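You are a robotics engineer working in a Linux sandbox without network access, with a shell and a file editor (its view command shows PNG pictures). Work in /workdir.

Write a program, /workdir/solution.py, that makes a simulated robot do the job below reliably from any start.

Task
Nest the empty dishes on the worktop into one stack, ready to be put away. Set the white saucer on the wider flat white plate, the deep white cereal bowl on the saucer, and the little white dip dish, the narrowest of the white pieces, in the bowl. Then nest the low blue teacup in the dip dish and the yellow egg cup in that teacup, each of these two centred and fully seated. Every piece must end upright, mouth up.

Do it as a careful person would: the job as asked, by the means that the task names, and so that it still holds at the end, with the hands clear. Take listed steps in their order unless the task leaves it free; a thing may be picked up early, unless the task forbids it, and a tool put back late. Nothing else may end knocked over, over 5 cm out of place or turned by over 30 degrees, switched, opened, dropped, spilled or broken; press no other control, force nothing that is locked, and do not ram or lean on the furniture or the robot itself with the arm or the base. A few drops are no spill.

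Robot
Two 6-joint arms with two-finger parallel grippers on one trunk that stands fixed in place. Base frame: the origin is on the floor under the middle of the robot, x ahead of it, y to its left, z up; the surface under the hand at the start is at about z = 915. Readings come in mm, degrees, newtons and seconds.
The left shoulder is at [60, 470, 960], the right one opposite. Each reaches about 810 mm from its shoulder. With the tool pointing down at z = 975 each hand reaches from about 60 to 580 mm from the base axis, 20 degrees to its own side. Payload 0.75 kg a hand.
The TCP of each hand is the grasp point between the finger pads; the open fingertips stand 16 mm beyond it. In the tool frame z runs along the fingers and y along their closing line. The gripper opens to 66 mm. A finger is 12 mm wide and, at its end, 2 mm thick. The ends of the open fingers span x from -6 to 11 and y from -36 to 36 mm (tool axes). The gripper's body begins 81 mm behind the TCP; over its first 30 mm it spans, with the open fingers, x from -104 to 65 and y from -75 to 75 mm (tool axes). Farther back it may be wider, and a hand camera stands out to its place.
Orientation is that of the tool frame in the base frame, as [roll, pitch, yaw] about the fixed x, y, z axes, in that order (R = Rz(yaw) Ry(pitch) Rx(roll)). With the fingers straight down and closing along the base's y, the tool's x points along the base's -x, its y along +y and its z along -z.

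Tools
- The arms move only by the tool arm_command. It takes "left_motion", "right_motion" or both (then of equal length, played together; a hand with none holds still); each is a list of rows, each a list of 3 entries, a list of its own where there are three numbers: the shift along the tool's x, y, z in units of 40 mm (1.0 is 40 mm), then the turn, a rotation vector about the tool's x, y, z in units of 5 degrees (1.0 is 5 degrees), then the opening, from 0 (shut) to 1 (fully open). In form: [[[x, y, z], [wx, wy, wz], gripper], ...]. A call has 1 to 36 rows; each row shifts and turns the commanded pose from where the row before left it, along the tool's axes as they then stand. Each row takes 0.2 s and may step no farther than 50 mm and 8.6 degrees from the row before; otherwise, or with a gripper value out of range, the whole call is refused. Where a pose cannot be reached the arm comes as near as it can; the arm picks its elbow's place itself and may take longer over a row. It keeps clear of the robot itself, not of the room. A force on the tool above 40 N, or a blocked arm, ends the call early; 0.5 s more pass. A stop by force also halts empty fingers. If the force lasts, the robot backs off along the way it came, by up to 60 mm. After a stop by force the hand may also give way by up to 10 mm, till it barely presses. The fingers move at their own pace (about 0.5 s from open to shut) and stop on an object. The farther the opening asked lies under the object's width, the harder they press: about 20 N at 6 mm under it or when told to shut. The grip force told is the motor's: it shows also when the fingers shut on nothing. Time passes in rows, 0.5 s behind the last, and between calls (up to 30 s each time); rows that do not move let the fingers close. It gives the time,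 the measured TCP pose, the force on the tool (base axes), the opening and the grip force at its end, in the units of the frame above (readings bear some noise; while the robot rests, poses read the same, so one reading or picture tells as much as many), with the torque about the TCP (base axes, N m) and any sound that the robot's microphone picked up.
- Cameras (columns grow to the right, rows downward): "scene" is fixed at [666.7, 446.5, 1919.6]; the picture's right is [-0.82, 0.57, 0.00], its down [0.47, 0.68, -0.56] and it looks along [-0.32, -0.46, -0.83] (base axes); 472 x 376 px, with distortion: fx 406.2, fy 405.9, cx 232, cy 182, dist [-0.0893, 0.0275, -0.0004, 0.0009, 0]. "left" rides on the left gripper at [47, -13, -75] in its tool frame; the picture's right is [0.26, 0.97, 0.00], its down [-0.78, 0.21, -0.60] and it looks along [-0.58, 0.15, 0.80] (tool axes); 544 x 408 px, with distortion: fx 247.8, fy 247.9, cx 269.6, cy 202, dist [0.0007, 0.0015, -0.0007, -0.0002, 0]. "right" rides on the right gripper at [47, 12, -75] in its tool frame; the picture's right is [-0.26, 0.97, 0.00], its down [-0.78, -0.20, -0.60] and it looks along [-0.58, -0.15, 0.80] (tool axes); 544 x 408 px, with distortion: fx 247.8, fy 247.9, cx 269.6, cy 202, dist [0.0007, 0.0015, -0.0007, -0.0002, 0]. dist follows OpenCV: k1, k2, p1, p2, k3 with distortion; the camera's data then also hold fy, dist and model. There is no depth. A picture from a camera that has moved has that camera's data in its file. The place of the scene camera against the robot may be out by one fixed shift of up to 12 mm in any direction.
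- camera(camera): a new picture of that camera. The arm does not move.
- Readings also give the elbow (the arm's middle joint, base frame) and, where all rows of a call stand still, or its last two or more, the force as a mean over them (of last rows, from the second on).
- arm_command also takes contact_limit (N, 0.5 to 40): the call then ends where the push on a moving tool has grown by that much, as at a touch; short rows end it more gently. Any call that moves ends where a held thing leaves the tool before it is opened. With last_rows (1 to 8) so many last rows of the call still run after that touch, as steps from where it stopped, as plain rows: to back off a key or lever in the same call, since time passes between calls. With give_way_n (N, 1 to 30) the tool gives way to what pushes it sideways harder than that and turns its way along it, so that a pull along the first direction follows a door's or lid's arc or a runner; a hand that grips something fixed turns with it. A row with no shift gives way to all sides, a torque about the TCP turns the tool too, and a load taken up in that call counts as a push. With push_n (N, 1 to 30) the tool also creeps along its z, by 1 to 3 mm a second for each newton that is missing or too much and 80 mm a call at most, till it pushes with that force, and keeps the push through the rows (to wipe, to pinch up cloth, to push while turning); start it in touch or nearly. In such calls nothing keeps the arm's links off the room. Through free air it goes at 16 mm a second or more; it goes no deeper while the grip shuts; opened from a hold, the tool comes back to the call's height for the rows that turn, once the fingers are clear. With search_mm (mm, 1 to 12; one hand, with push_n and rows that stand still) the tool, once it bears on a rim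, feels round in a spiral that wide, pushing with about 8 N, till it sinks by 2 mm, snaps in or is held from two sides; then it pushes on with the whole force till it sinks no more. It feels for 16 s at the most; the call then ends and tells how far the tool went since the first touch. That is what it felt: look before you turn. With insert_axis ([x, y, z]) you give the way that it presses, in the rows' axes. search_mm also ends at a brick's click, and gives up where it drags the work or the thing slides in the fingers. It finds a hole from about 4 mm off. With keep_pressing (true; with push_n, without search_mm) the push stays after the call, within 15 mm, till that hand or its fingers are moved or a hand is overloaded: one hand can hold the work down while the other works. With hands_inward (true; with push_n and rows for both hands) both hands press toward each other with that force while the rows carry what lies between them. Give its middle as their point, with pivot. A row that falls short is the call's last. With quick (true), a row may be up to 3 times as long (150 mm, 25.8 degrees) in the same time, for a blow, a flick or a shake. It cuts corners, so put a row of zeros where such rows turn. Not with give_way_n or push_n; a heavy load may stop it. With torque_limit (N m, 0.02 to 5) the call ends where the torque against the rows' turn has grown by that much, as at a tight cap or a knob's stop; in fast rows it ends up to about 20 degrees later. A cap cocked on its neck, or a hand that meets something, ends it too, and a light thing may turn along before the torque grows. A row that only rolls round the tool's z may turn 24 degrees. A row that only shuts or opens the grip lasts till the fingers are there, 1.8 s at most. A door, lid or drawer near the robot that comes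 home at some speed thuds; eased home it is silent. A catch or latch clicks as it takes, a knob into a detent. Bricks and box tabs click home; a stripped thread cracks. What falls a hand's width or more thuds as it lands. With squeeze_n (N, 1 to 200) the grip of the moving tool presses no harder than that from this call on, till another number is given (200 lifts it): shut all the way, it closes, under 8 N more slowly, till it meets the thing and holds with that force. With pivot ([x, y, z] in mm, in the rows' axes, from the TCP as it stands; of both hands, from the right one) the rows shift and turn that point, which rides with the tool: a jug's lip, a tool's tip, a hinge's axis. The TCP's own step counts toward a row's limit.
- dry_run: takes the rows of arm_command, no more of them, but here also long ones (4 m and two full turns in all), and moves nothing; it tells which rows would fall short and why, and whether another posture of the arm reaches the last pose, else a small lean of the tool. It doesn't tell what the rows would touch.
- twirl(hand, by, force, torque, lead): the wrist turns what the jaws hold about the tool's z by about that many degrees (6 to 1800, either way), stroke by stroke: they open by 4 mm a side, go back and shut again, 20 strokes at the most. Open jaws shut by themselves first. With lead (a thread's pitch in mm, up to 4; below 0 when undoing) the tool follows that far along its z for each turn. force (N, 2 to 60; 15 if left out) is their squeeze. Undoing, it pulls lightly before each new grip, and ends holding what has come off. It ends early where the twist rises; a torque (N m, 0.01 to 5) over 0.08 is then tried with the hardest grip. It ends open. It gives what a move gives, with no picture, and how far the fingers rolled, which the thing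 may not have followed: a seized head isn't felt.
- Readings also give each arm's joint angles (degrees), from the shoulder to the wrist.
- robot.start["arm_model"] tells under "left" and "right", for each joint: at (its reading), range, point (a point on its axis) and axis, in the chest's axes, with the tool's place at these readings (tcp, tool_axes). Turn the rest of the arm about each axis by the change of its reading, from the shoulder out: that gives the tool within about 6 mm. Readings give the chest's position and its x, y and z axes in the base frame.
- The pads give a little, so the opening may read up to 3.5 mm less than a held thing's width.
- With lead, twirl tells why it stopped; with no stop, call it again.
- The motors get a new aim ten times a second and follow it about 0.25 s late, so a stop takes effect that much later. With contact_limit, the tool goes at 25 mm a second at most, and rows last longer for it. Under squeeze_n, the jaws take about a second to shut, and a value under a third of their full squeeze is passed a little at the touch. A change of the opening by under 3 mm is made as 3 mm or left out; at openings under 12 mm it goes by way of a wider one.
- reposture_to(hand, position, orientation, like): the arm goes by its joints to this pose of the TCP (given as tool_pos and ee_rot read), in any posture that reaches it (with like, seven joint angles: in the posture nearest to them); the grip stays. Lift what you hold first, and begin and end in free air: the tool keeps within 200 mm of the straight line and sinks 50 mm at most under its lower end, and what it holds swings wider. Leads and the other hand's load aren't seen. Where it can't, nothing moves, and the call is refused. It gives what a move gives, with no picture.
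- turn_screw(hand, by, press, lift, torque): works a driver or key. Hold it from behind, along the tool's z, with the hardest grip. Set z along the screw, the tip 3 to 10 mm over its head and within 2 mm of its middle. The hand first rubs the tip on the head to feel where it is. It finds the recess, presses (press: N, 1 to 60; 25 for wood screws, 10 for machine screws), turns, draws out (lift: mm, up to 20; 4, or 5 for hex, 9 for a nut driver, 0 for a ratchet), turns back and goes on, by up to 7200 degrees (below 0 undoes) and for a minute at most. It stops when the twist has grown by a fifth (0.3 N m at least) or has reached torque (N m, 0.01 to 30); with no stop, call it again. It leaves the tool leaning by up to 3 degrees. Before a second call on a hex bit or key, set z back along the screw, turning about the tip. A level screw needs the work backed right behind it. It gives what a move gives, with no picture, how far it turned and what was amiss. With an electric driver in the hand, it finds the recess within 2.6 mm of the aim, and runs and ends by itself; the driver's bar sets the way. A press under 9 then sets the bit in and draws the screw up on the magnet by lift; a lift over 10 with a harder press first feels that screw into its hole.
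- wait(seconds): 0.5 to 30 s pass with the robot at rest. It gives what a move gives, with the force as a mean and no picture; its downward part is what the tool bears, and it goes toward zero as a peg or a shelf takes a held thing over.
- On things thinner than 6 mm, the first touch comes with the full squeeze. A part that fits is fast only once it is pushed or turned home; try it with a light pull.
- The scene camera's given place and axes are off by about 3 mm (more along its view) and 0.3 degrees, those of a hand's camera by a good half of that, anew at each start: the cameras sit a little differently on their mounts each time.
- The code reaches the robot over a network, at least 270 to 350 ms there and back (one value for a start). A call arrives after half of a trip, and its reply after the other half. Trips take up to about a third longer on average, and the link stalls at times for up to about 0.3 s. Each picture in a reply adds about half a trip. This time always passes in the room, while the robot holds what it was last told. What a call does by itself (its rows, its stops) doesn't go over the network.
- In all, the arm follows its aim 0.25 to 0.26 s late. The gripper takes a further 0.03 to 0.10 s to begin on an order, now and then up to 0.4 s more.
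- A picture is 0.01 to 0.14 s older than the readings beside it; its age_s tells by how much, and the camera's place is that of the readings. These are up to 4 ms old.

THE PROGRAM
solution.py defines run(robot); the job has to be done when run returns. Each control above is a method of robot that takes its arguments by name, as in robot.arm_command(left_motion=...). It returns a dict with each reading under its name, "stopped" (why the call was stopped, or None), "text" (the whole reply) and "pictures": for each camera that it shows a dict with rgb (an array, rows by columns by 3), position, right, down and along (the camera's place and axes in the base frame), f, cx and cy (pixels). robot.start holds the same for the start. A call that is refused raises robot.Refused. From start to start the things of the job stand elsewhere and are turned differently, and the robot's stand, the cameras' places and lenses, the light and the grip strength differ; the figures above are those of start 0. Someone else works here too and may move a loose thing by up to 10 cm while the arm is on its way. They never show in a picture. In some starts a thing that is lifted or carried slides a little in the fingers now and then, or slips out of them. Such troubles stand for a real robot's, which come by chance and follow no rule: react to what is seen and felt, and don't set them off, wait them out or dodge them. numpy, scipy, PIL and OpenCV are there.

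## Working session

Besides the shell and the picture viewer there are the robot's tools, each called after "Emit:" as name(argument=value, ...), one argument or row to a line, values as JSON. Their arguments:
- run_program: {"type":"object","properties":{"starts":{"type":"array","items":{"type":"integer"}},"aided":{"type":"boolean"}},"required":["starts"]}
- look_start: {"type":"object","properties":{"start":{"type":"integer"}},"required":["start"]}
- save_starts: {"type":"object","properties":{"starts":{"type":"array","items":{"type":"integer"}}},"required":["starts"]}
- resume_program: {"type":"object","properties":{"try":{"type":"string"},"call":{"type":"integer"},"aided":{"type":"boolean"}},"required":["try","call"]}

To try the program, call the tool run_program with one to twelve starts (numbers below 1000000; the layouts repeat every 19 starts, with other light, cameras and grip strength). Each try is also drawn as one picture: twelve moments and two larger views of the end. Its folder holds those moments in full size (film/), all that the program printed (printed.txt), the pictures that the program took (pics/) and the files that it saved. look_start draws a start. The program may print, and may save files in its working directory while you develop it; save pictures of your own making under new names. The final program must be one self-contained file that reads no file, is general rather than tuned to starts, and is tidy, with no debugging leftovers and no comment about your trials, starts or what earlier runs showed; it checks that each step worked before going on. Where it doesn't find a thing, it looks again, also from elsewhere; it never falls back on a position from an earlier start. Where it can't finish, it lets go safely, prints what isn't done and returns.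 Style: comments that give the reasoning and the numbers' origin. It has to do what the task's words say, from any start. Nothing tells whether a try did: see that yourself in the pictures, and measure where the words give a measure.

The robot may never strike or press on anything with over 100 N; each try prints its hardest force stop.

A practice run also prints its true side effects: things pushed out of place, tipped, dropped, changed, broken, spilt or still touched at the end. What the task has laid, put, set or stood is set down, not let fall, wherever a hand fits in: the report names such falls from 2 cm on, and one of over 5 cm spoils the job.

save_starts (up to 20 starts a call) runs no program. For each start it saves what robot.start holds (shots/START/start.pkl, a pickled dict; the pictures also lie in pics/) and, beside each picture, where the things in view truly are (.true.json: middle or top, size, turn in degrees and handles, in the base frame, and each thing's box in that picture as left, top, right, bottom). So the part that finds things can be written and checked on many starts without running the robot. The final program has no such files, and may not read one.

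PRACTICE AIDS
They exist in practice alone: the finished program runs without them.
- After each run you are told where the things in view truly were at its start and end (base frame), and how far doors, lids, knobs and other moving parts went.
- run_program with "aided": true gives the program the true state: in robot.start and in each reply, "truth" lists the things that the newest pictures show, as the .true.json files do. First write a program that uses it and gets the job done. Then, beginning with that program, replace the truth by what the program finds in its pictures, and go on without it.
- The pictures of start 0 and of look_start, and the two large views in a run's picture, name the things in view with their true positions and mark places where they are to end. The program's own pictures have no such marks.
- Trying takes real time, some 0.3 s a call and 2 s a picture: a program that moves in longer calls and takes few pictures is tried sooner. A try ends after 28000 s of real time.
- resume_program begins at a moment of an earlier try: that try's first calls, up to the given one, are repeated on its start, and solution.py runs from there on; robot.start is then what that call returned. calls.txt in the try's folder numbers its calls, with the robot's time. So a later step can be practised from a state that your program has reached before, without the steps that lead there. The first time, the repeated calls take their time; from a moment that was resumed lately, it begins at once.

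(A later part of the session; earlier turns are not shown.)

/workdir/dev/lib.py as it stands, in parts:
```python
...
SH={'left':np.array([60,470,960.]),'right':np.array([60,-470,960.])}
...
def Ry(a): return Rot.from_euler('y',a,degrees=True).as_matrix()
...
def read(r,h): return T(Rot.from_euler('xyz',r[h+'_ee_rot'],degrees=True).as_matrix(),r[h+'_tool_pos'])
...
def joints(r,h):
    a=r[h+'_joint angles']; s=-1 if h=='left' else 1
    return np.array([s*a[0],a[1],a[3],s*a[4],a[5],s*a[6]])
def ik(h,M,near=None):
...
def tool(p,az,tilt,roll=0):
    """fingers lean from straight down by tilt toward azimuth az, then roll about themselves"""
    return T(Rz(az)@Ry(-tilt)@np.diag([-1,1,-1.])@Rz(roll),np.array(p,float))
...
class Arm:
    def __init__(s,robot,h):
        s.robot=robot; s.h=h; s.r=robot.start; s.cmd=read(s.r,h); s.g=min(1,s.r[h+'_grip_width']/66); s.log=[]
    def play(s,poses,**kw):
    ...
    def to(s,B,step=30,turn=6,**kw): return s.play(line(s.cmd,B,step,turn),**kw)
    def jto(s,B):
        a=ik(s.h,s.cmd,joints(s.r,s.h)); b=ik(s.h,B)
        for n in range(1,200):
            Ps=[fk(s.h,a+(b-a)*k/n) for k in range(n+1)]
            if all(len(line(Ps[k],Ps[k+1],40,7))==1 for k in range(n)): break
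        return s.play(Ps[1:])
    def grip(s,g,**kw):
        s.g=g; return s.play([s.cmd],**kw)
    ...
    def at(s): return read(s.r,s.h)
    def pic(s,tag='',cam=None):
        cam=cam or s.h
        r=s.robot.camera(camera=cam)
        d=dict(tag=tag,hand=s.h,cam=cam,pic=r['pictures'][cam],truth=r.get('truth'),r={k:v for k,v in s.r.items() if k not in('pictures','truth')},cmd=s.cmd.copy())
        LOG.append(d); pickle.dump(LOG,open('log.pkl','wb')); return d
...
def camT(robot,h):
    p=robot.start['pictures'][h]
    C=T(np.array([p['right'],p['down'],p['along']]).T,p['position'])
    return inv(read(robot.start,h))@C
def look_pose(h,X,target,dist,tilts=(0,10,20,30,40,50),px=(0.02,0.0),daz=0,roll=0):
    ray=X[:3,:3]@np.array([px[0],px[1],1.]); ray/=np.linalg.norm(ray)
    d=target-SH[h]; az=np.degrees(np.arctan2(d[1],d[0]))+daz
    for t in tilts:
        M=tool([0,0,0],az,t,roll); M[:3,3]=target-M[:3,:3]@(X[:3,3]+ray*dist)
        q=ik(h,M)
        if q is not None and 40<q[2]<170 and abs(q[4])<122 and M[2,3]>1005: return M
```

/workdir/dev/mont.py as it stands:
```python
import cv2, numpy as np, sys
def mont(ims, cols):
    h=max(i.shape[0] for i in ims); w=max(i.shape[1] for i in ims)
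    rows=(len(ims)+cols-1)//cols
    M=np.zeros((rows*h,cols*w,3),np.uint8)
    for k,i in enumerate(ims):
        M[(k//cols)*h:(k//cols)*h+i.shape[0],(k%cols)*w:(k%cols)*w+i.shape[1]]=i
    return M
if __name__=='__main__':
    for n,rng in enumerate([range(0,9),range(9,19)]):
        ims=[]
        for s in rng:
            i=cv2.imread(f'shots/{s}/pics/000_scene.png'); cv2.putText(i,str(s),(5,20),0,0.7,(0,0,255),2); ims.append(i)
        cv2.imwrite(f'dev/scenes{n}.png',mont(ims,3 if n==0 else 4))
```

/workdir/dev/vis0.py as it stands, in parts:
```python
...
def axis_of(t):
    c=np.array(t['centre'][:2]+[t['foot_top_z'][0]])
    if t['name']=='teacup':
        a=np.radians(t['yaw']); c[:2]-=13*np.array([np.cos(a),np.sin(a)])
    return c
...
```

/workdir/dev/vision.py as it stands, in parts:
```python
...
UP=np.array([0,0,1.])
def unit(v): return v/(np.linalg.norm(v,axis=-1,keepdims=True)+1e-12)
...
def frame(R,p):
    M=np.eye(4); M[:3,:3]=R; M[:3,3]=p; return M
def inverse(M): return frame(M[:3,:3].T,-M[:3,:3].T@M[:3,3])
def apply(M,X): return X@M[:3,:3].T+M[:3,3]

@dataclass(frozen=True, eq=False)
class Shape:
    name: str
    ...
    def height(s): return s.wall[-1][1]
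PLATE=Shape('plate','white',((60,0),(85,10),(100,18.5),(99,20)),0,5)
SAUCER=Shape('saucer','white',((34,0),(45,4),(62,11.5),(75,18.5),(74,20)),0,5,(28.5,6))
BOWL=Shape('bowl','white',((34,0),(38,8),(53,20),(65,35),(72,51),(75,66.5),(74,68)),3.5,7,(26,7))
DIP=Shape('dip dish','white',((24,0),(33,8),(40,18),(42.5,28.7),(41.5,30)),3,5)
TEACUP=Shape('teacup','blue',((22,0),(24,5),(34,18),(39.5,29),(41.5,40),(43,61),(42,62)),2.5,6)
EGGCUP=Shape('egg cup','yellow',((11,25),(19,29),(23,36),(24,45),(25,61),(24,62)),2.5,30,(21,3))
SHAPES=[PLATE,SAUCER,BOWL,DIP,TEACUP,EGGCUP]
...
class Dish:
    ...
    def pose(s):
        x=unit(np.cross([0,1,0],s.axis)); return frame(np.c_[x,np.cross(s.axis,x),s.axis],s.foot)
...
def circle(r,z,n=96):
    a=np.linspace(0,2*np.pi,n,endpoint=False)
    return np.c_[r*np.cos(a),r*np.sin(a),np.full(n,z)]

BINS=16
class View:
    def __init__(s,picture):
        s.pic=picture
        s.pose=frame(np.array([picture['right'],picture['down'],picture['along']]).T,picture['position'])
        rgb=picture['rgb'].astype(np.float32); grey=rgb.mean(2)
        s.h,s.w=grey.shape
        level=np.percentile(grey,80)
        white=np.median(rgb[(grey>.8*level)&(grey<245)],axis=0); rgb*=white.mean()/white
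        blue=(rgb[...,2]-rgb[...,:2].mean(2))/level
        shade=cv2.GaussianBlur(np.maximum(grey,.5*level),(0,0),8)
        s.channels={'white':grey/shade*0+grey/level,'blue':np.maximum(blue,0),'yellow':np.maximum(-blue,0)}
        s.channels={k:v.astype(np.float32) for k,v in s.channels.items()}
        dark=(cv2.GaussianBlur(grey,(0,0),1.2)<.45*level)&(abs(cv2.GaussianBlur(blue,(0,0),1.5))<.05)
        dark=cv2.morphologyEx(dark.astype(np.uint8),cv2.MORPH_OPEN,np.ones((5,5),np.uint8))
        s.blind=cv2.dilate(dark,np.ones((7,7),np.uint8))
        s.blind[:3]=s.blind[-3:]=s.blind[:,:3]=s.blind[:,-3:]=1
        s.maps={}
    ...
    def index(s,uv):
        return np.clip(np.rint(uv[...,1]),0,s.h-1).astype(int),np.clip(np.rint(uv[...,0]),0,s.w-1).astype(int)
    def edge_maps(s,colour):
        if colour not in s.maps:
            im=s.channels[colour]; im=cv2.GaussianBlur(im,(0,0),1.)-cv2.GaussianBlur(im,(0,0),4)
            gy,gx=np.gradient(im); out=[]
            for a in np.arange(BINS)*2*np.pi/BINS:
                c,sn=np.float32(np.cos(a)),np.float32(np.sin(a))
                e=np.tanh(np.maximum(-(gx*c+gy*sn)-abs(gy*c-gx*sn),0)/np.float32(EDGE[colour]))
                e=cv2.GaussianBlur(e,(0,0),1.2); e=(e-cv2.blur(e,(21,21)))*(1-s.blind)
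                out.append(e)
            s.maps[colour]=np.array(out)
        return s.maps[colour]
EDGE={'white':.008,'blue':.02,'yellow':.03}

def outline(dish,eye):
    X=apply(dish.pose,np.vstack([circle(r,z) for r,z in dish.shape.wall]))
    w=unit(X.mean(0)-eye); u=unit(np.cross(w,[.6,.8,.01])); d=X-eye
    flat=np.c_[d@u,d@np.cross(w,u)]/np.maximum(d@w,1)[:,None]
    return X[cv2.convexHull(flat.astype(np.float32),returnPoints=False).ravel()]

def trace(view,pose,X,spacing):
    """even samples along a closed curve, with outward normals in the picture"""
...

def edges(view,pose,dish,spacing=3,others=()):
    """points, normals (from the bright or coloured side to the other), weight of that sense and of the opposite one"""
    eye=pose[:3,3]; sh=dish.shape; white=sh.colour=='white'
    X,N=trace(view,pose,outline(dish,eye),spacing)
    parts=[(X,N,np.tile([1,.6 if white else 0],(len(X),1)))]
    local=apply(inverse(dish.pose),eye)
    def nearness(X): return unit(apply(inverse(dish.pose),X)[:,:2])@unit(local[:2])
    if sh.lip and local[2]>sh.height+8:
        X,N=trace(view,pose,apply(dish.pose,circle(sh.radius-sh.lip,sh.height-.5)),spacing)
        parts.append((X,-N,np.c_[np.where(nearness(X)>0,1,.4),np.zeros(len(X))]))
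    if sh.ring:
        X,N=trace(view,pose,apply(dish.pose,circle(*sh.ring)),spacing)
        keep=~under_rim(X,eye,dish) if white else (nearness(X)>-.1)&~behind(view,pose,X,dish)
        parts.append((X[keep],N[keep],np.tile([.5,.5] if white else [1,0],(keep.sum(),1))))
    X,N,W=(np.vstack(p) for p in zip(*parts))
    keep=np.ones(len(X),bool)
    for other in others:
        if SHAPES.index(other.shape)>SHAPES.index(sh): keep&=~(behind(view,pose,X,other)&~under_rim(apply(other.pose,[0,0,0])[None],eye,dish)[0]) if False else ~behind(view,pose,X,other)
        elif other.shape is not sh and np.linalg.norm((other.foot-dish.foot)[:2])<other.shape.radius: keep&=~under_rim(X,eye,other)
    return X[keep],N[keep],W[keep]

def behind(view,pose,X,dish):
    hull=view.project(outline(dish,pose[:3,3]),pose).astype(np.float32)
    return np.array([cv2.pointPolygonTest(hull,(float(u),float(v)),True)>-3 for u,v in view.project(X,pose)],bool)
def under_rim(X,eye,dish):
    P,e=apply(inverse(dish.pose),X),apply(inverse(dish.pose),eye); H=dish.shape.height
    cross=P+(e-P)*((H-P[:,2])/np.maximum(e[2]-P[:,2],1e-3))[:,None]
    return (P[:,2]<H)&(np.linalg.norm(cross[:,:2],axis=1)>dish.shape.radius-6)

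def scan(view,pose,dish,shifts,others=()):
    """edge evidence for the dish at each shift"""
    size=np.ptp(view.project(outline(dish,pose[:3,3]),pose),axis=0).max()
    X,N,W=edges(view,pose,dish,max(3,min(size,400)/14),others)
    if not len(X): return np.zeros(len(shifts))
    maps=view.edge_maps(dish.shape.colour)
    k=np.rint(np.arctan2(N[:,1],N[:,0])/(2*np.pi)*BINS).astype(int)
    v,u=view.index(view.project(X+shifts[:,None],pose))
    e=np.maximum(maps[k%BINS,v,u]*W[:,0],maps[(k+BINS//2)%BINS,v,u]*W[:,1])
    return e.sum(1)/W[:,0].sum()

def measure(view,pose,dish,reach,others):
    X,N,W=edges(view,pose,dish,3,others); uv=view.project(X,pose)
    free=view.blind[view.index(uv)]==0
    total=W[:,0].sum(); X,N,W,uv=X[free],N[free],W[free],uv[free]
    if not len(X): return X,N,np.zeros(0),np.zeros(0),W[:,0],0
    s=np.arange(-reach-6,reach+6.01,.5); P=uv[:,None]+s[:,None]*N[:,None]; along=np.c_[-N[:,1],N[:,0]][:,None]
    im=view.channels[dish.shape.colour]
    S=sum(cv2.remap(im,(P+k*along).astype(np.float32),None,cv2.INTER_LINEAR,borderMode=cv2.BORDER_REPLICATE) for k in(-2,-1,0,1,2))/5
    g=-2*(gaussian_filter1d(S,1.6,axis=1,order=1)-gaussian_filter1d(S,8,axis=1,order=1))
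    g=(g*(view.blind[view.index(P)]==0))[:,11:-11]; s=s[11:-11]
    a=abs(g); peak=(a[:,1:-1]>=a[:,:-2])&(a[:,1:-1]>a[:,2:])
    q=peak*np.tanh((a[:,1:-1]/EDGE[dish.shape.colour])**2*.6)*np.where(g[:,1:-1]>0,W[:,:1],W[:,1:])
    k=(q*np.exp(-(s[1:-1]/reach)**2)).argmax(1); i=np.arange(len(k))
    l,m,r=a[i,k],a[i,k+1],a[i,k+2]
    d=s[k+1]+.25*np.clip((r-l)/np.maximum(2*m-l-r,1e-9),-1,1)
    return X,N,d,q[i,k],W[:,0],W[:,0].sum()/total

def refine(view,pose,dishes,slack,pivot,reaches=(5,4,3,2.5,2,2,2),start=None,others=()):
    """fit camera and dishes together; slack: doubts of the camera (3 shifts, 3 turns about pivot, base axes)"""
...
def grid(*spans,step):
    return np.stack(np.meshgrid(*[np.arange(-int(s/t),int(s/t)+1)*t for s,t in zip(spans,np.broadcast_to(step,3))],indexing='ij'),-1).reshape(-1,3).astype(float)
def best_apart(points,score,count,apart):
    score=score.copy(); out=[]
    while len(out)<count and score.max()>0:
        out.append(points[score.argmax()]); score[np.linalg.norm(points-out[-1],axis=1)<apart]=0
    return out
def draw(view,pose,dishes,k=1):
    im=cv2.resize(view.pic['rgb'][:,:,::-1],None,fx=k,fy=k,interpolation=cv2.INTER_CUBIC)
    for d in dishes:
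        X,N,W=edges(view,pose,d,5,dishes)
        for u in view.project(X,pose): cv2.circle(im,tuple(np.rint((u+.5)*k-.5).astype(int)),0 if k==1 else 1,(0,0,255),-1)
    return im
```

View /workdir/dev/v.png

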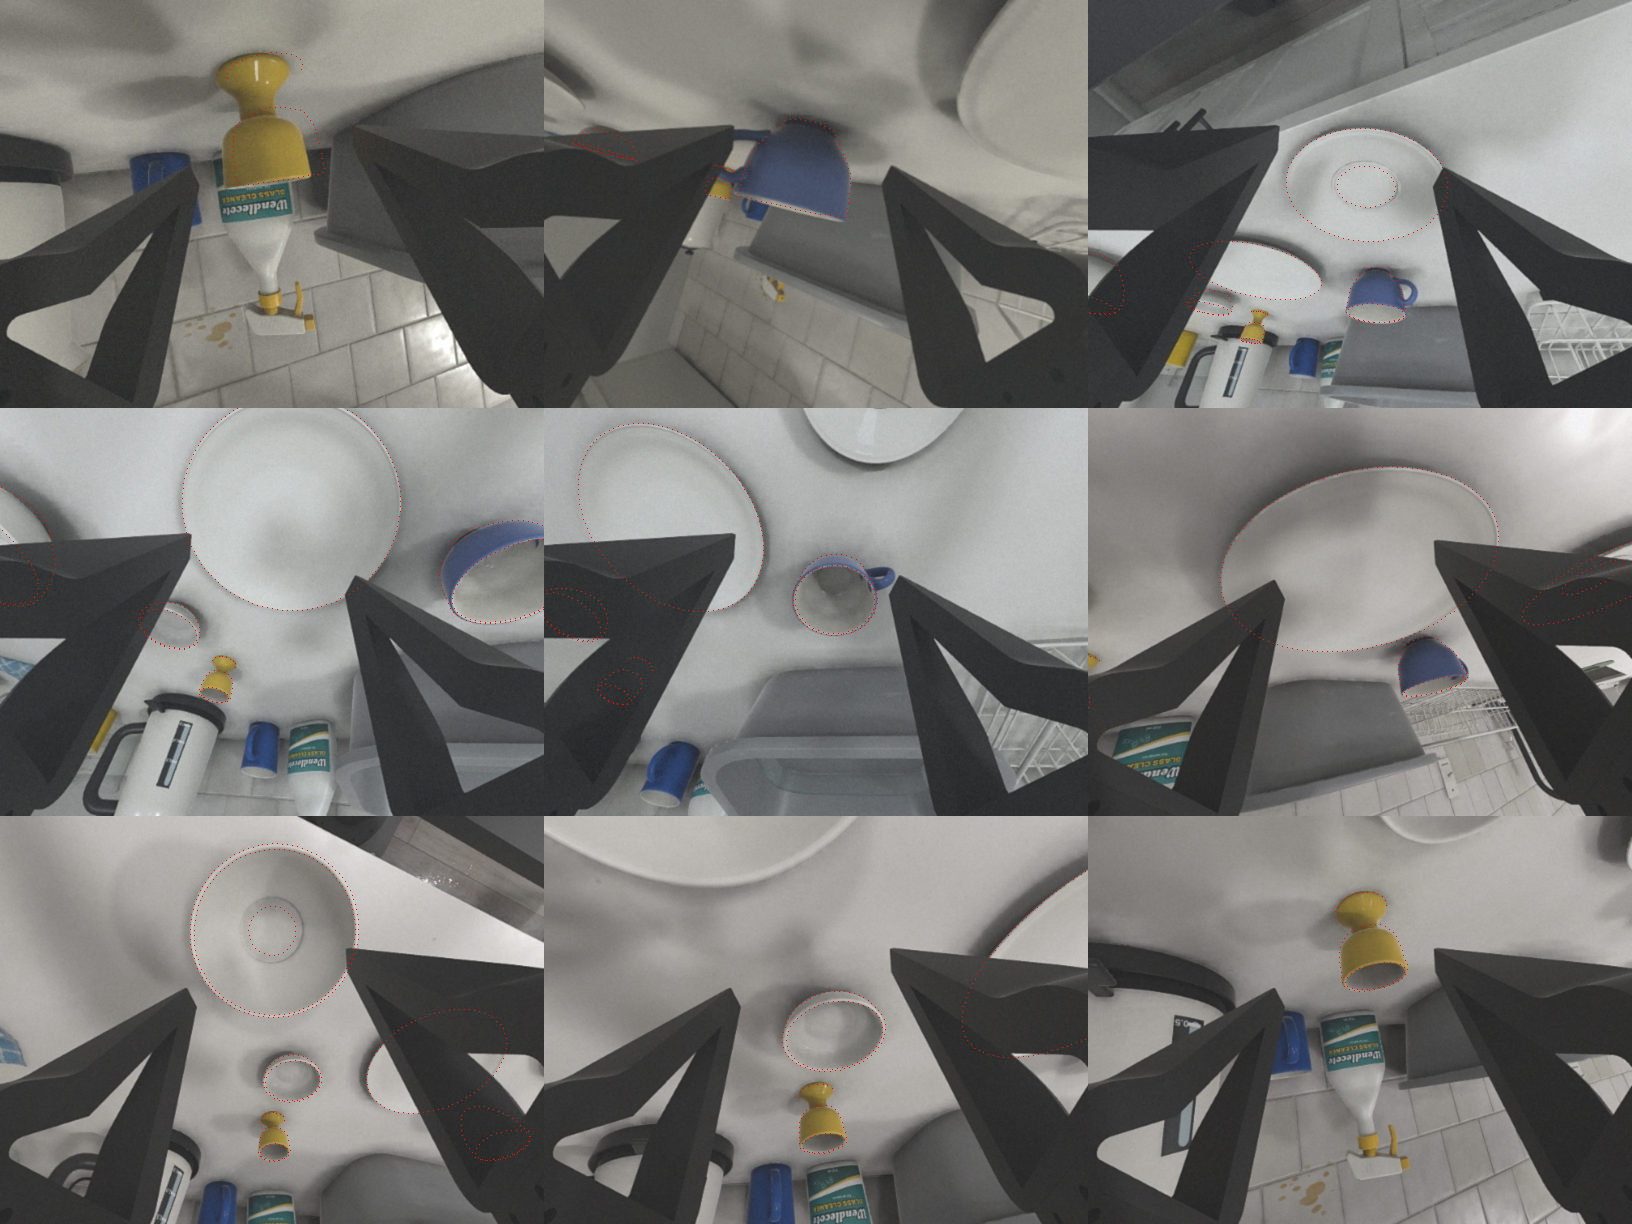

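```bash
cd /workdir; python3 - <<'E'
s=open('dev/vision.py').read()
s=s.replace("0,5,(28.5,6))","0,5,(30,6))").replace("3.5,7,(26,7))","3.5,7,(33,7))")
s=s.replace("(72,51),(75,66.5)","(71.4,51),(74.8,66.5)").replace("(39.5,29),(41.5,40)","(38.7,29),(41,40)")
s=s.replace("((11,25),(19,29),(23,36),(24,45),(25,61),(24,62)),2.5,30,(21,3))","((11,27),(18,31),(22.5,37),(24,45),(25,61),(24,62)),2.5,32,(22,3))")
# channels as a stack
s=s.replace("""        s.channels={'white':grey/shade*0+grey/level,'blue':np.maximum(blue,0),'yellow':np.maximum(-blue,0)}
        s.channels={k:v.astype(np.float32) for k,v in s.channels.items()}
""","""        s.channels=[(c/e).astype(np.float32) for c,e in zip((grey/level,np.maximum(blue,0),np.maximum(-blue,0)),(.008,.02,.03))]
""").replace("        shade=cv2.GaussianBlur(np.maximum(grey,.5*level),(0,0),8)\n","")
s=s.replace("/np.float32(EDGE[colour])","").replace("EDGE={'white':.008,'blue':.02,'yellow':.03}","")
s=s.replace("'white',(","WHITE,(").replace("'blue',(","BLUE,(").replace("'yellow',(","YELLOW,(").replace("@dataclass(frozen=True, eq=False)\nclass Shape","WHITE,BLUE,YELLOW=0,1,2\n@dataclass(frozen=True, eq=False)\nclass Shape")
a=s.index("def edges("); b=s.index("def behind(")
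s=s[:a]+'''def edges(view,pose,dish,spacing=3,others=()):
    """points, normals (from the bright or coloured side to the other), weight of that sense and of the opposite one, channel"""
    eye=pose[:3,3]; sh=dish.shape; white=sh.colour==WHITE; to_dish=inverse(dish.pose)
    local=apply(to_dish,eye); parts=[]
    def near(X):
        P=apply(to_dish,X); return unit(P[:,:2])@local[:2]>.6*sh.radius
    def add(X,N,keep,weights,channel):
        keep=np.broadcast_to(keep,len(X)); parts.append((X[keep],N[keep],np.tile(weights,(keep.sum(),1)),np.full(keep.sum(),channel)))
    X,N=trace(view,pose,outline(dish,eye),spacing)
    if white: add(X,N,True,(1,.6),WHITE)
    else:
        lip=(apply(to_dish,X)[:,2]>sh.height-1.5)&(local[2]>sh.height+8)
        add(X,N,~lip,(1,0),sh.colour); add(X,N,lip,(.3,.6),WHITE)
    if sh.lip and local[2]>sh.height+8:
        X,N=trace(view,pose,apply(dish.pose,circle(sh.radius-sh.lip,sh.height-.5)),spacing)
        add(X,-N,near(X),(1,0),sh.colour)
        if white: add(X,-N,~near(X),(.6,0),WHITE)
    if sh.ring:
        X,N=trace(view,pose,apply(dish.pose,circle(*sh.ring)),spacing)
        if white: add(X,N,~under_rim(X,eye,dish),(.5,.3),WHITE)
        else: add(X,N,near(X)&~behind(view,pose,X,dish),(1,0),sh.colour)
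    X,N,W,K=(np.concatenate(p) for p in zip(*parts))
    keep=np.ones(len(X),bool)
    for other in others:
        if other.shape is sh or np.linalg.norm((other.foot-dish.foot)[:2])>other.shape.radius+sh.radius: continue
        keep&=~(behind(view,pose,X,other) if other.foot[2]>dish.foot[2] else under_rim(X,eye,other))
    return X[keep],N[keep],W[keep],K[keep]

'''+s[b:]
s=s.replace("""    X,N,W=edges(view,pose,dish,max(3,min(size,400)/14),others)""","""    X,N,W,K=edges(view,pose,dish,max(3,min(size,400)/14),others)""")
s=s.replace("""    maps=view.edge_maps(dish.shape.colour)
""","")
s=s.replace("""    e=np.maximum(maps[k%BINS,v,u]*W[:,0],maps[(k+BINS//2)%BINS,v,u]*W[:,1])
    return e.sum(1)/W[:,0].sum()""","""    total=0
    for channel in set(K):
        m=K==channel; maps=view.edge_maps(channel); at=v[:,m],u[:,m]
        total=total+np.maximum(maps[(k[m]%BINS,*at)]*W[m,0],maps[((k[m]+BINS//2)%BINS,*at)]*W[m,1]).sum(1)
    return total/W.max(1).sum()""")
s=s.replace("X,N,W=edges(view,pose,dish,3,others); uv","X,N,W,K=edges(view,pose,dish,3,others); uv")
s=s.replace("total=W[:,0].sum(); X,N,W,uv=X[free],N[free],W[free],uv[free]","total=W.max(1).sum(); X,N,W,K,uv=X[free],N[free],W[free],K[free],uv[free]")
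s=s.replace("""    im=view.channels[dish.shape.colour]
    S=sum(cv2.remap(im,(P+k*along).astype(np.float32),None,cv2.INTER_LINEAR,borderMode=cv2.BORDER_REPLICATE) for k in(-2,-1,0,1,2))/5
""","""    S=np.zeros(P.shape[:2])
    for channel in set(K):
        m=K==channel
        S[m]=sum(cv2.remap(view.channels[channel],(P+k*along)[m].astype(np.float32),None,cv2.INTER_LINEAR,borderMode=cv2.BORDER_REPLICATE) for k in(-2,-1,0,1,2))/5
""").replace("(a[:,1:-1]/EDGE[dish.shape.colour])**2*.6","a[:,1:-1]**2*.6")
s=s.replace("return X,N,d,q[i,k],W[:,0],W[:,0].sum()/total","return X,N,d,q[i,k],W.max(1),W.max(1).sum()/total")
s=s.replace("X,N,W=edges(view,pose,d,5,dishes)","X,N,W,K=edges(view,pose,d,5,dishes)")
open('dev/vision.py','w').write(s)
E
python3 dev/tcal.py | grep -v -E "^\('(plate|dip)"; python3 dev/tscene.py
```

```text
('bowl', 8, 32, 'far') 317 frac 0.81 med 0.68 mad 0.67
('bowl', 8, 32, 'near') 275 frac 0.30 med -0.92 mad 0.70
('bowl', 36, 64, 'near') 137 frac 1.00 med -0.22 mad 0.24
('bowl', 52, 72, 'near') 178 frac 0.97 med -0.35 mad 0.44
('bowl', 68, 72, 'far') 621 frac 0.99 med 0.07 mad 0.22
('bowl', 68, 72, 'near') 724 frac 0.98 med -0.30 mad 0.31
('bowl', 68, 74, 'far') 638 frac 1.00 med 0.05 mad 0.30
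('bowl', 68, 74, 'near') 405 frac 0.99 med -0.27 mad 0.25
('egg cup', 4, 22, 'near') 116 frac 1.00 med 0.35 mad 0.56
('egg cup', 32, 18, 'near') 62 frac 0.92 med -0.37 mad 0.53
('egg cup', 60, 22, 'near') 133 frac 1.00 med 0.12 mad 0.16
('egg cup', 64, 24, 'far') 86 frac 0.59 med -1.64 mad 0.43
('saucer', 8, 30, 'far') 260 frac 0.79 med -0.49 mad 0.18
('saucer', 8, 30, 'near') 269 frac 0.68 med -0.07 mad 0.19
('saucer', 20, 74, 'far') 701 frac 0.92 med 0.06 mad 0.15
('saucer', 20, 74, 'near') 691 frac 1.00 med -0.01 mad 0.11
('teacup', 28, 38, 'near') 97 frac 0.90 med -0.22 mad 0.60
('teacup', 60, 40, 'near') 367 frac 0.99 med -0.17 mad 0.26
('teacup', 60, 42, 'far') 220 frac 0.91 med 0.16 mad 1.45
('teacup', 60, 42, 'near') 83 frac 0.86 med 0.70 mad 0.47
('teacup', 64, 42, 'far') 124 frac 0.85 med -1.41 mad 0.42
 0 | pla 0.84/0.48 17| sau 0.70/0.49 12| bow 0.69/0.40 26| dip 0.70/0.56 24| tea 0.56/0.26 14| egg 0.49/0.28 21 2.5
 1 | pla 0.85/0.52 10| sau 0.97/0.48 7| bow 0.67/0.47 16| dip 0.72/0.53 15| tea 0.64/0.31 5| egg 0.36/0.20 15 2.6
 2 | pla 0.80/0.58 21| sau ----/0.70 | bow 0.65/0.53 16| dip 0.76/0.59 15| tea ----/0.49 | egg 0.74/0.21 24 2.8
 3 | pla 0.83/0.49 13| sau 0.93/0.57 10| bow 0.59/0.44 17| dip 0.56/0.64 22| tea 0.71/0.33 9| egg 0.79/0.42 15 2.7
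 4 | pla 0.84/0.45 14| sau 0.88/0.54 9| bow 0.72/0.41 23| dip 0.69/0.59 23| tea 0.65/0.34 8| egg 0.75/0.33 18 2.8
 5 | pla 0.89/0.48 10| sau 0.75/0.62 16| bow 0.71/0.44 7| dip 0.62/0.67 12| tea 0.62/0.30 16| egg 0.69/0.24 12 3.2
 6 | pla 0.94/0.47 9| sau 0.86/0.55 8| bow 0.72/0.50 10| dip 0.73/0.59 13| tea 0.63/0.32 7| egg 0.75/0.36 11 2.4
 7 | pla 0.91/0.53 5| sau 0.96/0.61 5| bow 0.72/0.51 4| dip 0.61/0.60 9| tea 0.60/0.29 6| egg 0.71/0.39 8 2.6
 8 | pla 0.79/0.50 5| sau 0.70/0.56 17| bow 0.58/0.47 3| dip 0.70/0.60 2| tea 0.56/0.25 12| egg 0.42/0.19 5 2.8
 9 | pla 0.82/0.50 9| sau 0.83/0.67 14| bow 0.68/0.49 7| dip 0.70/0.70 7| tea 0.65/0.24 12| egg 0.46/0.18 10 3.1
10 | pla 0.84/0.42 9| sau 0.59/0.55 6| bow 0.64/0.32 13| dip 0.58/0.48 15| tea 0.68/0.21 6| egg 0.73/0.26 15 2.3
11 | pla 0.66/0.45 9| sau 0.79/0.54 7| bow 0.62/0.43 17| dip 0.66/0.48 15| tea 0.62/0.26 5| egg 0.31/0.21 17 2.6
12 | pla 0.96/0.50 5| sau 0.95/0.56 3| bow 0.72/0.50 4| dip 0.58/0.61 7| tea 0.68/0.26 4| egg 0.39/0.27 5 2.7
13 | pla 0.84/0.41 14| sau 0.80/0.49 9| bow 0.56/0.37 24| dip 0.72/0.48 21| tea 0.62/0.22 12| egg 0.79/0.33 17 2.4
14 | pla 0.83/0.43 12| sau 0.85/0.52 9| bow 0.66/0.40 20| dip 0.61/0.55 20| tea 0.60/0.24 8| egg 0.38/0.38 14 2.7
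15 | pla 0.66/0.46 6| sau 0.95/0.61 4| bow 0.68/0.56 7| dip 0.42/0.52 26| tea 0.69/0.26 2| egg 0.72/0.32 5 3.2
16 | pla 0.83/0.51 9| sau 0.92/0.48 5| bow 0.63/0.50 13| dip 0.71/0.58 14| tea 0.58/0.29 5| egg 0.75/0.24 12 2.5
17 | pla 0.83/0.41 6| sau 0.78/0.47 3| bow 0.60/0.41 8| dip 0.66/0.64 11| tea 0.61/0.26 3| egg 0.76/0.28 9 2.4
18 | pla 0.77/0.61 12| sau 0.88/0.57 14| bow 0.69/0.45 9| dip 0.51/0.55 16| tea 0.60/0.32 17| egg 0.78/0.30 14 2.9
```

```bash
cd /workdir; cat > dev/core.py <<'E'
import sys; sys.path.insert(0,'/workdir/dev')
from lib import *
import lib
from vision import *
from vis0 import axis_of
NAME={'plate':'side plate','bowl':'cereal bowl'}
TRUTH={}
def truth(r,sh):
    for t in r.get('truth') or []: TRUTH[t['name']]=t
    return TRUTH[NAME.get(sh.name,sh.name)]
def tstr(r,sh):
    t=truth(r,sh); return f"true {t['centre']} tilt {t['tilt']} z {t['foot_top_z']}"
NPIC=[0]
class Hand(Arm):
    def __init__(s,robot,h):
        super().__init__(robot,h); s.E=np.eye(4); s.X=camT(robot,h); s.known=False
    @property
    def true(s): return s.at@s.E
    def reading_for(s,M): return M@inverse(s.E)
    def settle(s,M,tol=1.,n=5,**kw):
        G=s.reading_for(M)
        for i in range(n):
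            A=s.at; e=G[:3,3]-A[:3,3]; Rr=G[:3,:3]@A[:3,:3].T
            if np.linalg.norm(e)<tol and np.degrees(Rot.from_matrix(Rr).magnitude())<.7: break
            s.to(frame(Rr@s.cmd[:3,:3],s.cmd[:3,3]+e),step=10,turn=3,**kw)
            if s.r['stopped']: break
        return i,(G[:3,3]-s.at[:3,3])
    def look(s,dishes,tag,span=25,slack=None):
        d=s.pic(tag); v=View(d['pic']); M=s.true; C=M@s.X
        dish=dishes[0]; px=np.linalg.norm(dish.top-C[:3,3])/248
        sh=grid(span,span,10,step=(2*px,2*px,5)); sc=scan(v,C,dish,sh,dishes)
        slack=np.array(slack or [4,4,4,3,3,3.]); out=[]
        for p in best_apart(sh,sc,3,8):
            st=np.zeros(6+5*len(dishes)); st[:3]=-p
            out.append(refine(v,C,dishes,slack,M[:3,3],start=st))
        C2,ds,z=max(out,key=lambda o:o[1][0].match*o[1][0].seen)
        s.E=inverse(s.at)@C2@inverse(s.X)
        print(tag,'match %.2f seen %.2f'%(ds[0].match,ds[0].seen),'foot',ds[0].foot,'E',s.E[:3,3],np.degrees(Rot.from_matrix(s.E[:3,:3]).as_rotvec()),'z',z[:8])
        NPIC[0]+=1; cv2.imwrite(f'fit{NPIC[0]:02d}_{tag}.png',draw(v,C2,ds))
        return ds
def pinch(dish,az,lean,pitch,flip,r,z):
    """az: where on the rim; TCP at (r,z) of the dish"""
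    o=np.array([np.cos(np.radians(az)),np.sin(np.radians(az)),0]); l=np.radians(lean)
    zt=-UP*np.cos(l)-o*np.sin(l); yt=flip*(o*np.cos(l)-UP*np.sin(l))
    R=np.c_[np.cross(yt,zt),yt,zt]@Ry(pitch)
    return frame(R,dish.foot+o*r+UP*z)
def shifted(M,v): return frame(M[:3,:3],M[:3,3]+v)
E
cat > solution.py <<'E'
import sys; sys.path.insert(0,'/workdir/dev')
from core import *
def run(robot):
    A={h:Hand(robot,h) for h in SH}
    for h in SH: A[h].jto(tool([250,SH[h][1],1170],0,0))
    def info(tag,a,sh): print('  ',tag,'tcp',a.true[:3,3],'w',a.r[a.h+'_grip_width'],'gf',a.r[a.h+'_grip_force'],'F',a.r[a.h+'_ft_force'],tstr(a.r,sh))
    for sh,h,lean,r,z,op in [(SAUCER,'left',57,62,28.5,36),(TEACUP,'left',6,41,54,30),(BOWL,'right',15,70.5,56,30),(DIP,'right',14,41.3,32,24)]:
        a=A[h]; d=Dish(sh,axis_of(truth(robot.start,sh))+[8,-6,0])
        a.jto(look_pose(h,a.X,d.top,230))
        d=a.look([d],sh.name[:3]+'1')[0]
        v=SH[h]-d.foot; az=np.degrees(np.arctan2(v[1],v[0]))
        flip=1
        G=pinch(d,az,lean,0,flip,r,z); print('q',ik(h,G))
        o=unit((G[:3,3]-d.foot)*[1,1,0])
        P=shifted(G,-G[:3,2]*45 if sh is not SAUCER else o*25+UP*25)
        a.jto(a.reading_for(shifted(P,UP*30))); print('settle',a.settle(P,2))
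        d=a.look([replace(d,doubt=(.1,.1,.1,.1,.1))],sh.name[:3]+'2',span=15,slack=[5,5,4,2,2,2])[0]
        a.grip(op/66)
        if sh is SAUCER: print(a.settle(shifted(G,o*22+UP*3),1.5))
        else: print(a.settle(shifted(G,-G[:3,2]*20),1.5))
        print(a.settle(G)); info('at',a,sh); a.pic('at')
        if sh is SAUCER:
            for w in (28,20,12): a.grip(w/66); info('closing',a,sh)
        a.grip(0); info('closed',a,sh); a.pic('closed')
        a.settle(shifted(G,UP*15),2,2); info('up15',a,sh)
        a.settle(shifted(G,UP*50),2,2); info('up50',a,sh); a.pic('up'); a.pic('scene','scene')
        a.r=robot.wait(seconds=10); info('wait',a,sh)
        a.settle(shifted(G,UP*15),2,2); info('down15',a,sh)
        a.settle(G,2,2); info('down',a,sh)
        for w in ((12,20,28,36) if sh is SAUCER else (18,)): a.grip(w/66); info('open',a,sh)
        a.settle(shifted(G,o*25+UP*5) if sh is SAUCER else P,3,1); info('out',a,sh)
        a.settle(shifted(P,UP*50),3,1); a.grip(1)
        a.jto(tool([250,SH[h][1],1170],0,0))
E
```

```text
(no output)
```

Emit:
run_program(
  starts=[0],
  aided=true,
)

```text
start 0: the program crashed; ended at 70 s after 45 calls; force stops 1, the hardest at 40 N; side effects: none; picture: runs/006_start0/film.png
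truly, at the start (base frame, mm): saucer middle [435.0, 256.0, 925.0], turned 111.0 degrees; side plate middle [312.0, -138.0, 925.0], turned 7.0 degrees; cereal bowl middle [364.0, -496.0, 949.0], turned -12.0 degrees; dip dish middle [497.0, -333.0, 930.0], turned 86.0 degrees; teacup middle [485.0, 70.0, 946.0], turned -159.0 degrees; egg cup middle [666.0, -251.0, 946.0], turned -85.0 degrees; dish brush middle [530.0, 530.0, 935.0], turned 88.0 degrees
truly, at the end (base frame, mm): saucer middle [450.0, 241.0, 925.0], turned 110.0 degrees; side plate middle [312.0, -138.0, 925.0], turned 7.0 degrees; cereal bowl middle [364.0, -496.0, 949.0], turned -12.0 degrees; dip dish middle [497.0, -333.0, 930.0], turned 86.0 degrees; teacup middle [485.0, 70.0, 946.0], turned -159.0 degrees; egg cup middle [666.0, -251.0, 946.0], turned -85.0 degrees; dish rack middle [750.0, 450.0, 978.0], turned -90.0 degrees; washing up bowl middle [765.0, 35.0, 990.0], turned -90.0 degrees
d): the force on the tool passed its limit at 40 N (the readings are from after the stop); the commanded pose is now the measured one
(1, array([ 15.6, -11.7,   2. ]))
   at tcp [369.3 295.5 941.5] w 35.6 gf 0.1 F [4.7, -3.6, -0.4] true [435.0, 256.0, 925.0] tilt 0 z [915.0, 935.0]
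   closing tcp [369.1 295.5 941.5] w 27.4 gf 0.0 F [4.3, -4.4, 2.3] true [435.0, 256.0, 925.0] tilt 0 z [915.0, 935.0]
   closing tcp [369.  295.5 941.4] w 19.5 gf 0.1 F [4.4, -3.8, 1.3] true [435.0, 256.0, 925.0] tilt 0 z [915.0, 935.0]
   closing tcp [369.1 295.8 941.4] w 11.6 gf 0.1 F [8.6, 3.5, 2.3] true [435.0, 256.0, 925.0] tilt 0 z [915.0, 935.0]
   closed tcp [369.  295.6 941.6] w 3.0 gf 19.6 F [7.5, 3.1, 0.5] true [435.0, 256.0, 925.0] tilt 1 z [914.0, 937.0]
   up15 tcp [384.7 287.2 957.3] w 1.3 gf 19.6 F [-8.4, 5.6, -2.6] true [449.0, 249.0, 930.0] tilt 10 z [902.0, 959.0]
   up50 tcp [388.5 285.1 995.2] w 1.7 gf 19.9 F [4.5, -2.6, -9.3] true [451.0, 247.0, 963.0] tilt 15 z [926.0, 1000.0]
   wait tcp [388.8 284.  998.2] w 1.7 gf 20.3 F [5.4, -1.9, -6.7] true [452.0, 246.0, 966.0] tilt 15 z [930.0, 1003.0]
   down15 tcp [381.1 282.9 970.2] w 1.7 gf 19.7 F [0.8, -1.5, 5.7] true [444.0, 244.0, 940.0] tilt 14 z [905.0, 974.0]
   down tcp [385.2 282.  946.2] w 2.3 gf 20.0 F [-0.8, -2.9, 9.5] true [451.0, 241.0, 927.0] tilt 3 z [911.0, 943.0]
   open tcp [385.1 283.  942.8] w 12.5 gf 0.0 F [3.5, 0.9, 5.2] true [450.0, 241.0, 925.0] tilt 0 z [915.0, 935.0]
   open tcp [384.7 283.3 941.9] w 20.5 gf 0.0 F [-0.1, -2.2, 1.4] true [450.0, 241.0, 925.0] tilt 0 z [915.0, 935.0]
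   open tcp [384.9 284.  941.8] w 28.4 gf 0.0 F [3.6, 4.5, 6.0] true [450.0, 241.0, 925.0] tilt 0 z [915.0, 935.0]
   open tcp [384.9 284.  941.8] w 36.0 gf 0.1 F [2.9, 4.9, 5.5] true [450.0, 241.0, 925.0] tilt 0 z [915.0, 935.0]
   out tcp [384.9 284.  941.7] w 36.0 gf 0.0 F [3.3, 5.0, 5.8] true [450.0, 241.0, 925.0] tilt 0 z [915.0, 935.0]
Traceback (most recent call last):
  File "solution.py", line 10, in run
    d=a.look([d],sh.name[:3]+'1')[0]
      ~~~~~~^^^^^^^^^^^^^^^^^^^^^
  File "/workdir/dev/core.py", line 36, in look
    C2,ds,z=max(out,key=lambda o:o[1][0].match*o[1][0].seen)
            ~~~^^^^^^^^^^^^^^^^^^^^^^^^^^^^^^^^^^^^^^^^^^^^^
ValueError: max() iterable argument is empty
```

```bash
cd /workdir; head -8 runs/006_start0/printed.txt; cat > dev/sheet.py <<'E'
import sys,glob,cv2,os
sys.path.insert(0,'/workdir/dev')
from mont import mont
# usage: sheet.py cols scale files...
ims=[]
for f in sys.argv[3:]:
    i=cv2.imread(f); i=cv2.resize(i,None,fx=float(sys.argv[2]),fy=float(sys.argv[2]),interpolation=cv2.INTER_AREA); cv2.putText(i,os.path.basename(f)[:-4],(5,15),0,0.5,(0,0,255),1); ims.append(i)
cv2.imwrite('/workdir/dev/v.png',mont(ims,int(sys.argv[1])))
E
ls runs/006_start0/pics/*.png; python3 dev/sheet.py 3 0.9 runs/006_start0/fit*.png $(ls runs/006_start0/pics/*.png | tail -n +6 | head -4)
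```

```text
sau1 match 0.95 seen 0.89 foot [438.7 252.9 915. ] E [-0.3 -0.  -2.3] [ 1.9 -1.8  0.1] z [ 0.1 -0.1  0.6 -0.8 -0.2 -0.  -0.3  0.2]
q [-29.8 -12.1 147.4   0.  -12.4 -90. ]
settle (4, array([ 0.5, -0.2,  0.9]))
sau2 match 0.71 seen 0.71 foot [438.7 252.9 915. ] E [-2.3  0.2 -2.2] [ 0.5  0.  -3.4] z [ 0.2  0.3 -0.1 -1.4  1.6  0.2 -0.  -0. ]
(4, array([-0.4, -2.1,  0.2]))
STOP stopped in row 3 (left hand): the force on the tool passed its limit at 40 N (the readings are from after the stop); the commanded pose is now the measured one
(1, array([ 15.6, -11.7,   2. ]))
   at tcp [369.3 295.5 941.5] w 35.6 gf 0.1 F [4.7, -3.6, -0.4] true [435.0, 256.0, 925.0] tilt 0 z [915.0, 935.0]
runs/006_start0/pics/000_left.png
runs/006_start0/pics/000_right.png
runs/006_start0/pics/000_scene.png
runs/006_start0/pics/005_left.png
runs/006_start0/pics/012_left.png
runs/006_start0/pics/023_left.png
runs/006_start0/pics/029_left.png
runs/006_start0/pics/035_left.png
runs/006_start0/pics/036_scene.png
runs/006_start0/pics/055_left.png
```

View /workdir/dev/v.png

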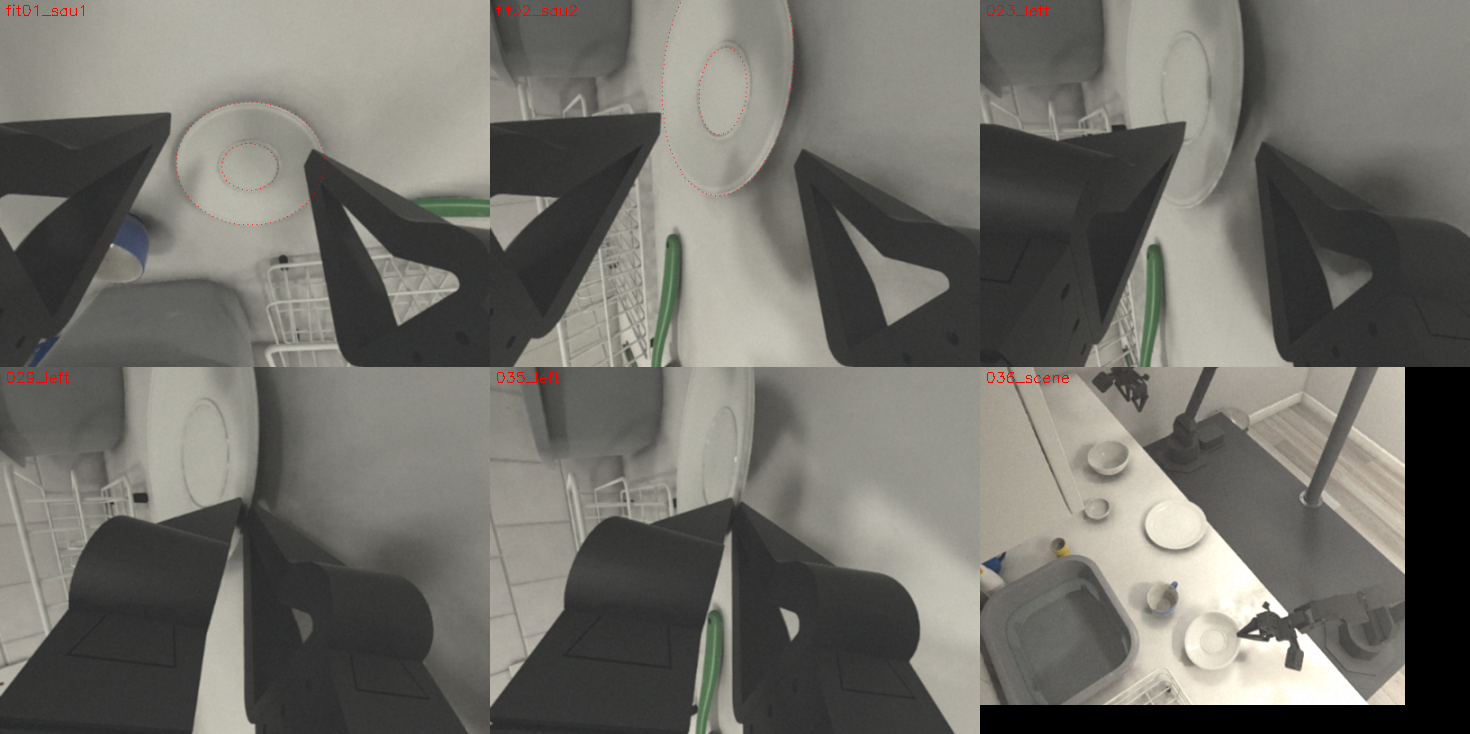

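```bash
cd /workdir; tail -n +12 runs/006_start0/calls.txt | tr '\n' ';'; python3 - <<'E'
import sys; sys.path.insert(0,'dev')
from lib import *
L=pickle.load(open('runs/006_start0/log.pkl','rb'))
for d in L: print(d['tag'],joints(d['r'],'left'),read(d['r'],'left')[:3,3],d['cmd'][:3,3],d['r']['stopped'])
print(L[-1]['r']['text'])
E
```

```text
12 18.9 s arm_command;13 20.0 s arm_command;14 21.4 s arm_command;15 22.7 s arm_command;16 23.9 s arm_command;17 25.1 s arm_command;18 26.5 s arm_command;19 26.8 s camera;20 28.0 s arm_command;21 29.0 s arm_command;22 30.0 s arm_command;23 31.3 s arm_command;24 31.7 s camera;25 33.3 s arm_command;26 34.4 s arm_command;27 36.0 s arm_command;28 37.2 s arm_command;29 37.6 s camera;30 38.0 s camera;31 49.0 s wait;32 50.7 s arm_command;33 51.9 s arm_command;34 53.4 s arm_command;35 54.7 s arm_command;36 56.0 s arm_command;37 57.3 s arm_command;38 58.6 s arm_command;39 59.8 s arm_command;40 60.9 s arm_command;41 62.8 s arm_command;42 64.0 s arm_command;43 65.2 s arm_command;44 68.9 s arm_command;45 69.3 s camera;sau1 [-34.   -0.3  93.4   0.4  87.5  -4.3] [ 355.5  272.4 1044.5] [ 356.6  269.1 1044.8] None
sau2 [ -28.2  -21.   148.1 -123.9    3.7   34.7] [364.1 295.  966.3] [362.6 295.1 949.3] None
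at [ -29.2  -15.   150.2 -174.7   11.2   88.4] [369.7 292.5 940.3] [407.3 257.3 880.2] stopped in row 3 (left hand): the force on the tool passed its limit at 40 N (the readings are from after the stop); the commanded pose is now the measured one
closed [ -29.3  -15.   150.3 -175.5   11.5   90. ] [369.4 292.6 940.4] [407.3 257.3 880.2] None
up [ -29.9  -19.2  141.2 -171.9   -1.4   85.1] [389.  282.1 994. ] [419.3 235.2 947.4] None
scene [ -29.9  -19.2  141.2 -171.9   -1.4   85.1] [389.  282.1 994. ] [419.3 235.2 947.4] None
tea1 [-15.2  35.9  26.5  -8.7  55.4 -33. ] [ 695.8  272.  1216.1] [ 411.5  117.5 1070.4] None
clock: 68.9
left_tool_pos: [695.8, 272.0, 1216.1]
left_ee_rot: [-127.7, 41.7, -140.4]
left_ft_force: [-21.5, 6.4, -12.5]
left_moment: [-0.08, -0.11, -0.01]
left_grip_width: 66.0
left_grip_force: 0.0
left_joint angles: [15.2, 35.9, 0.0, 26.5, 8.7, 55.4, 33.0]
left_elbow: [276.0, 411.2, 1167.8]
right_tool_pos: [251.4, -471.6, 1167.1]
right_ee_rot: [179.1, -0.5, 179.9]
right_ft_force: [0.6, 0.3, -0.4]
right_moment: [-0.03, 0.01, 0.01]
right_grip_width: 66.0
right_grip_force: 0.0
right_joint angles: [-1.3, -27.3, 0.0, 95.2, 0.9, 112.7, -0.9]
right_elbow: [-23.9, -468.0, 1254.0]
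left joints allow a turn about the tool's z of: [200.0, -140.0]
chest position: [-0.1, 0.0, 959.8]
chest axes: [[1.0, 0.0, 0.0], [0.0, 1.0, 0.0], [0.0, 0.0, 1.0]]
stops so far: 1, the hardest at 40 N
```

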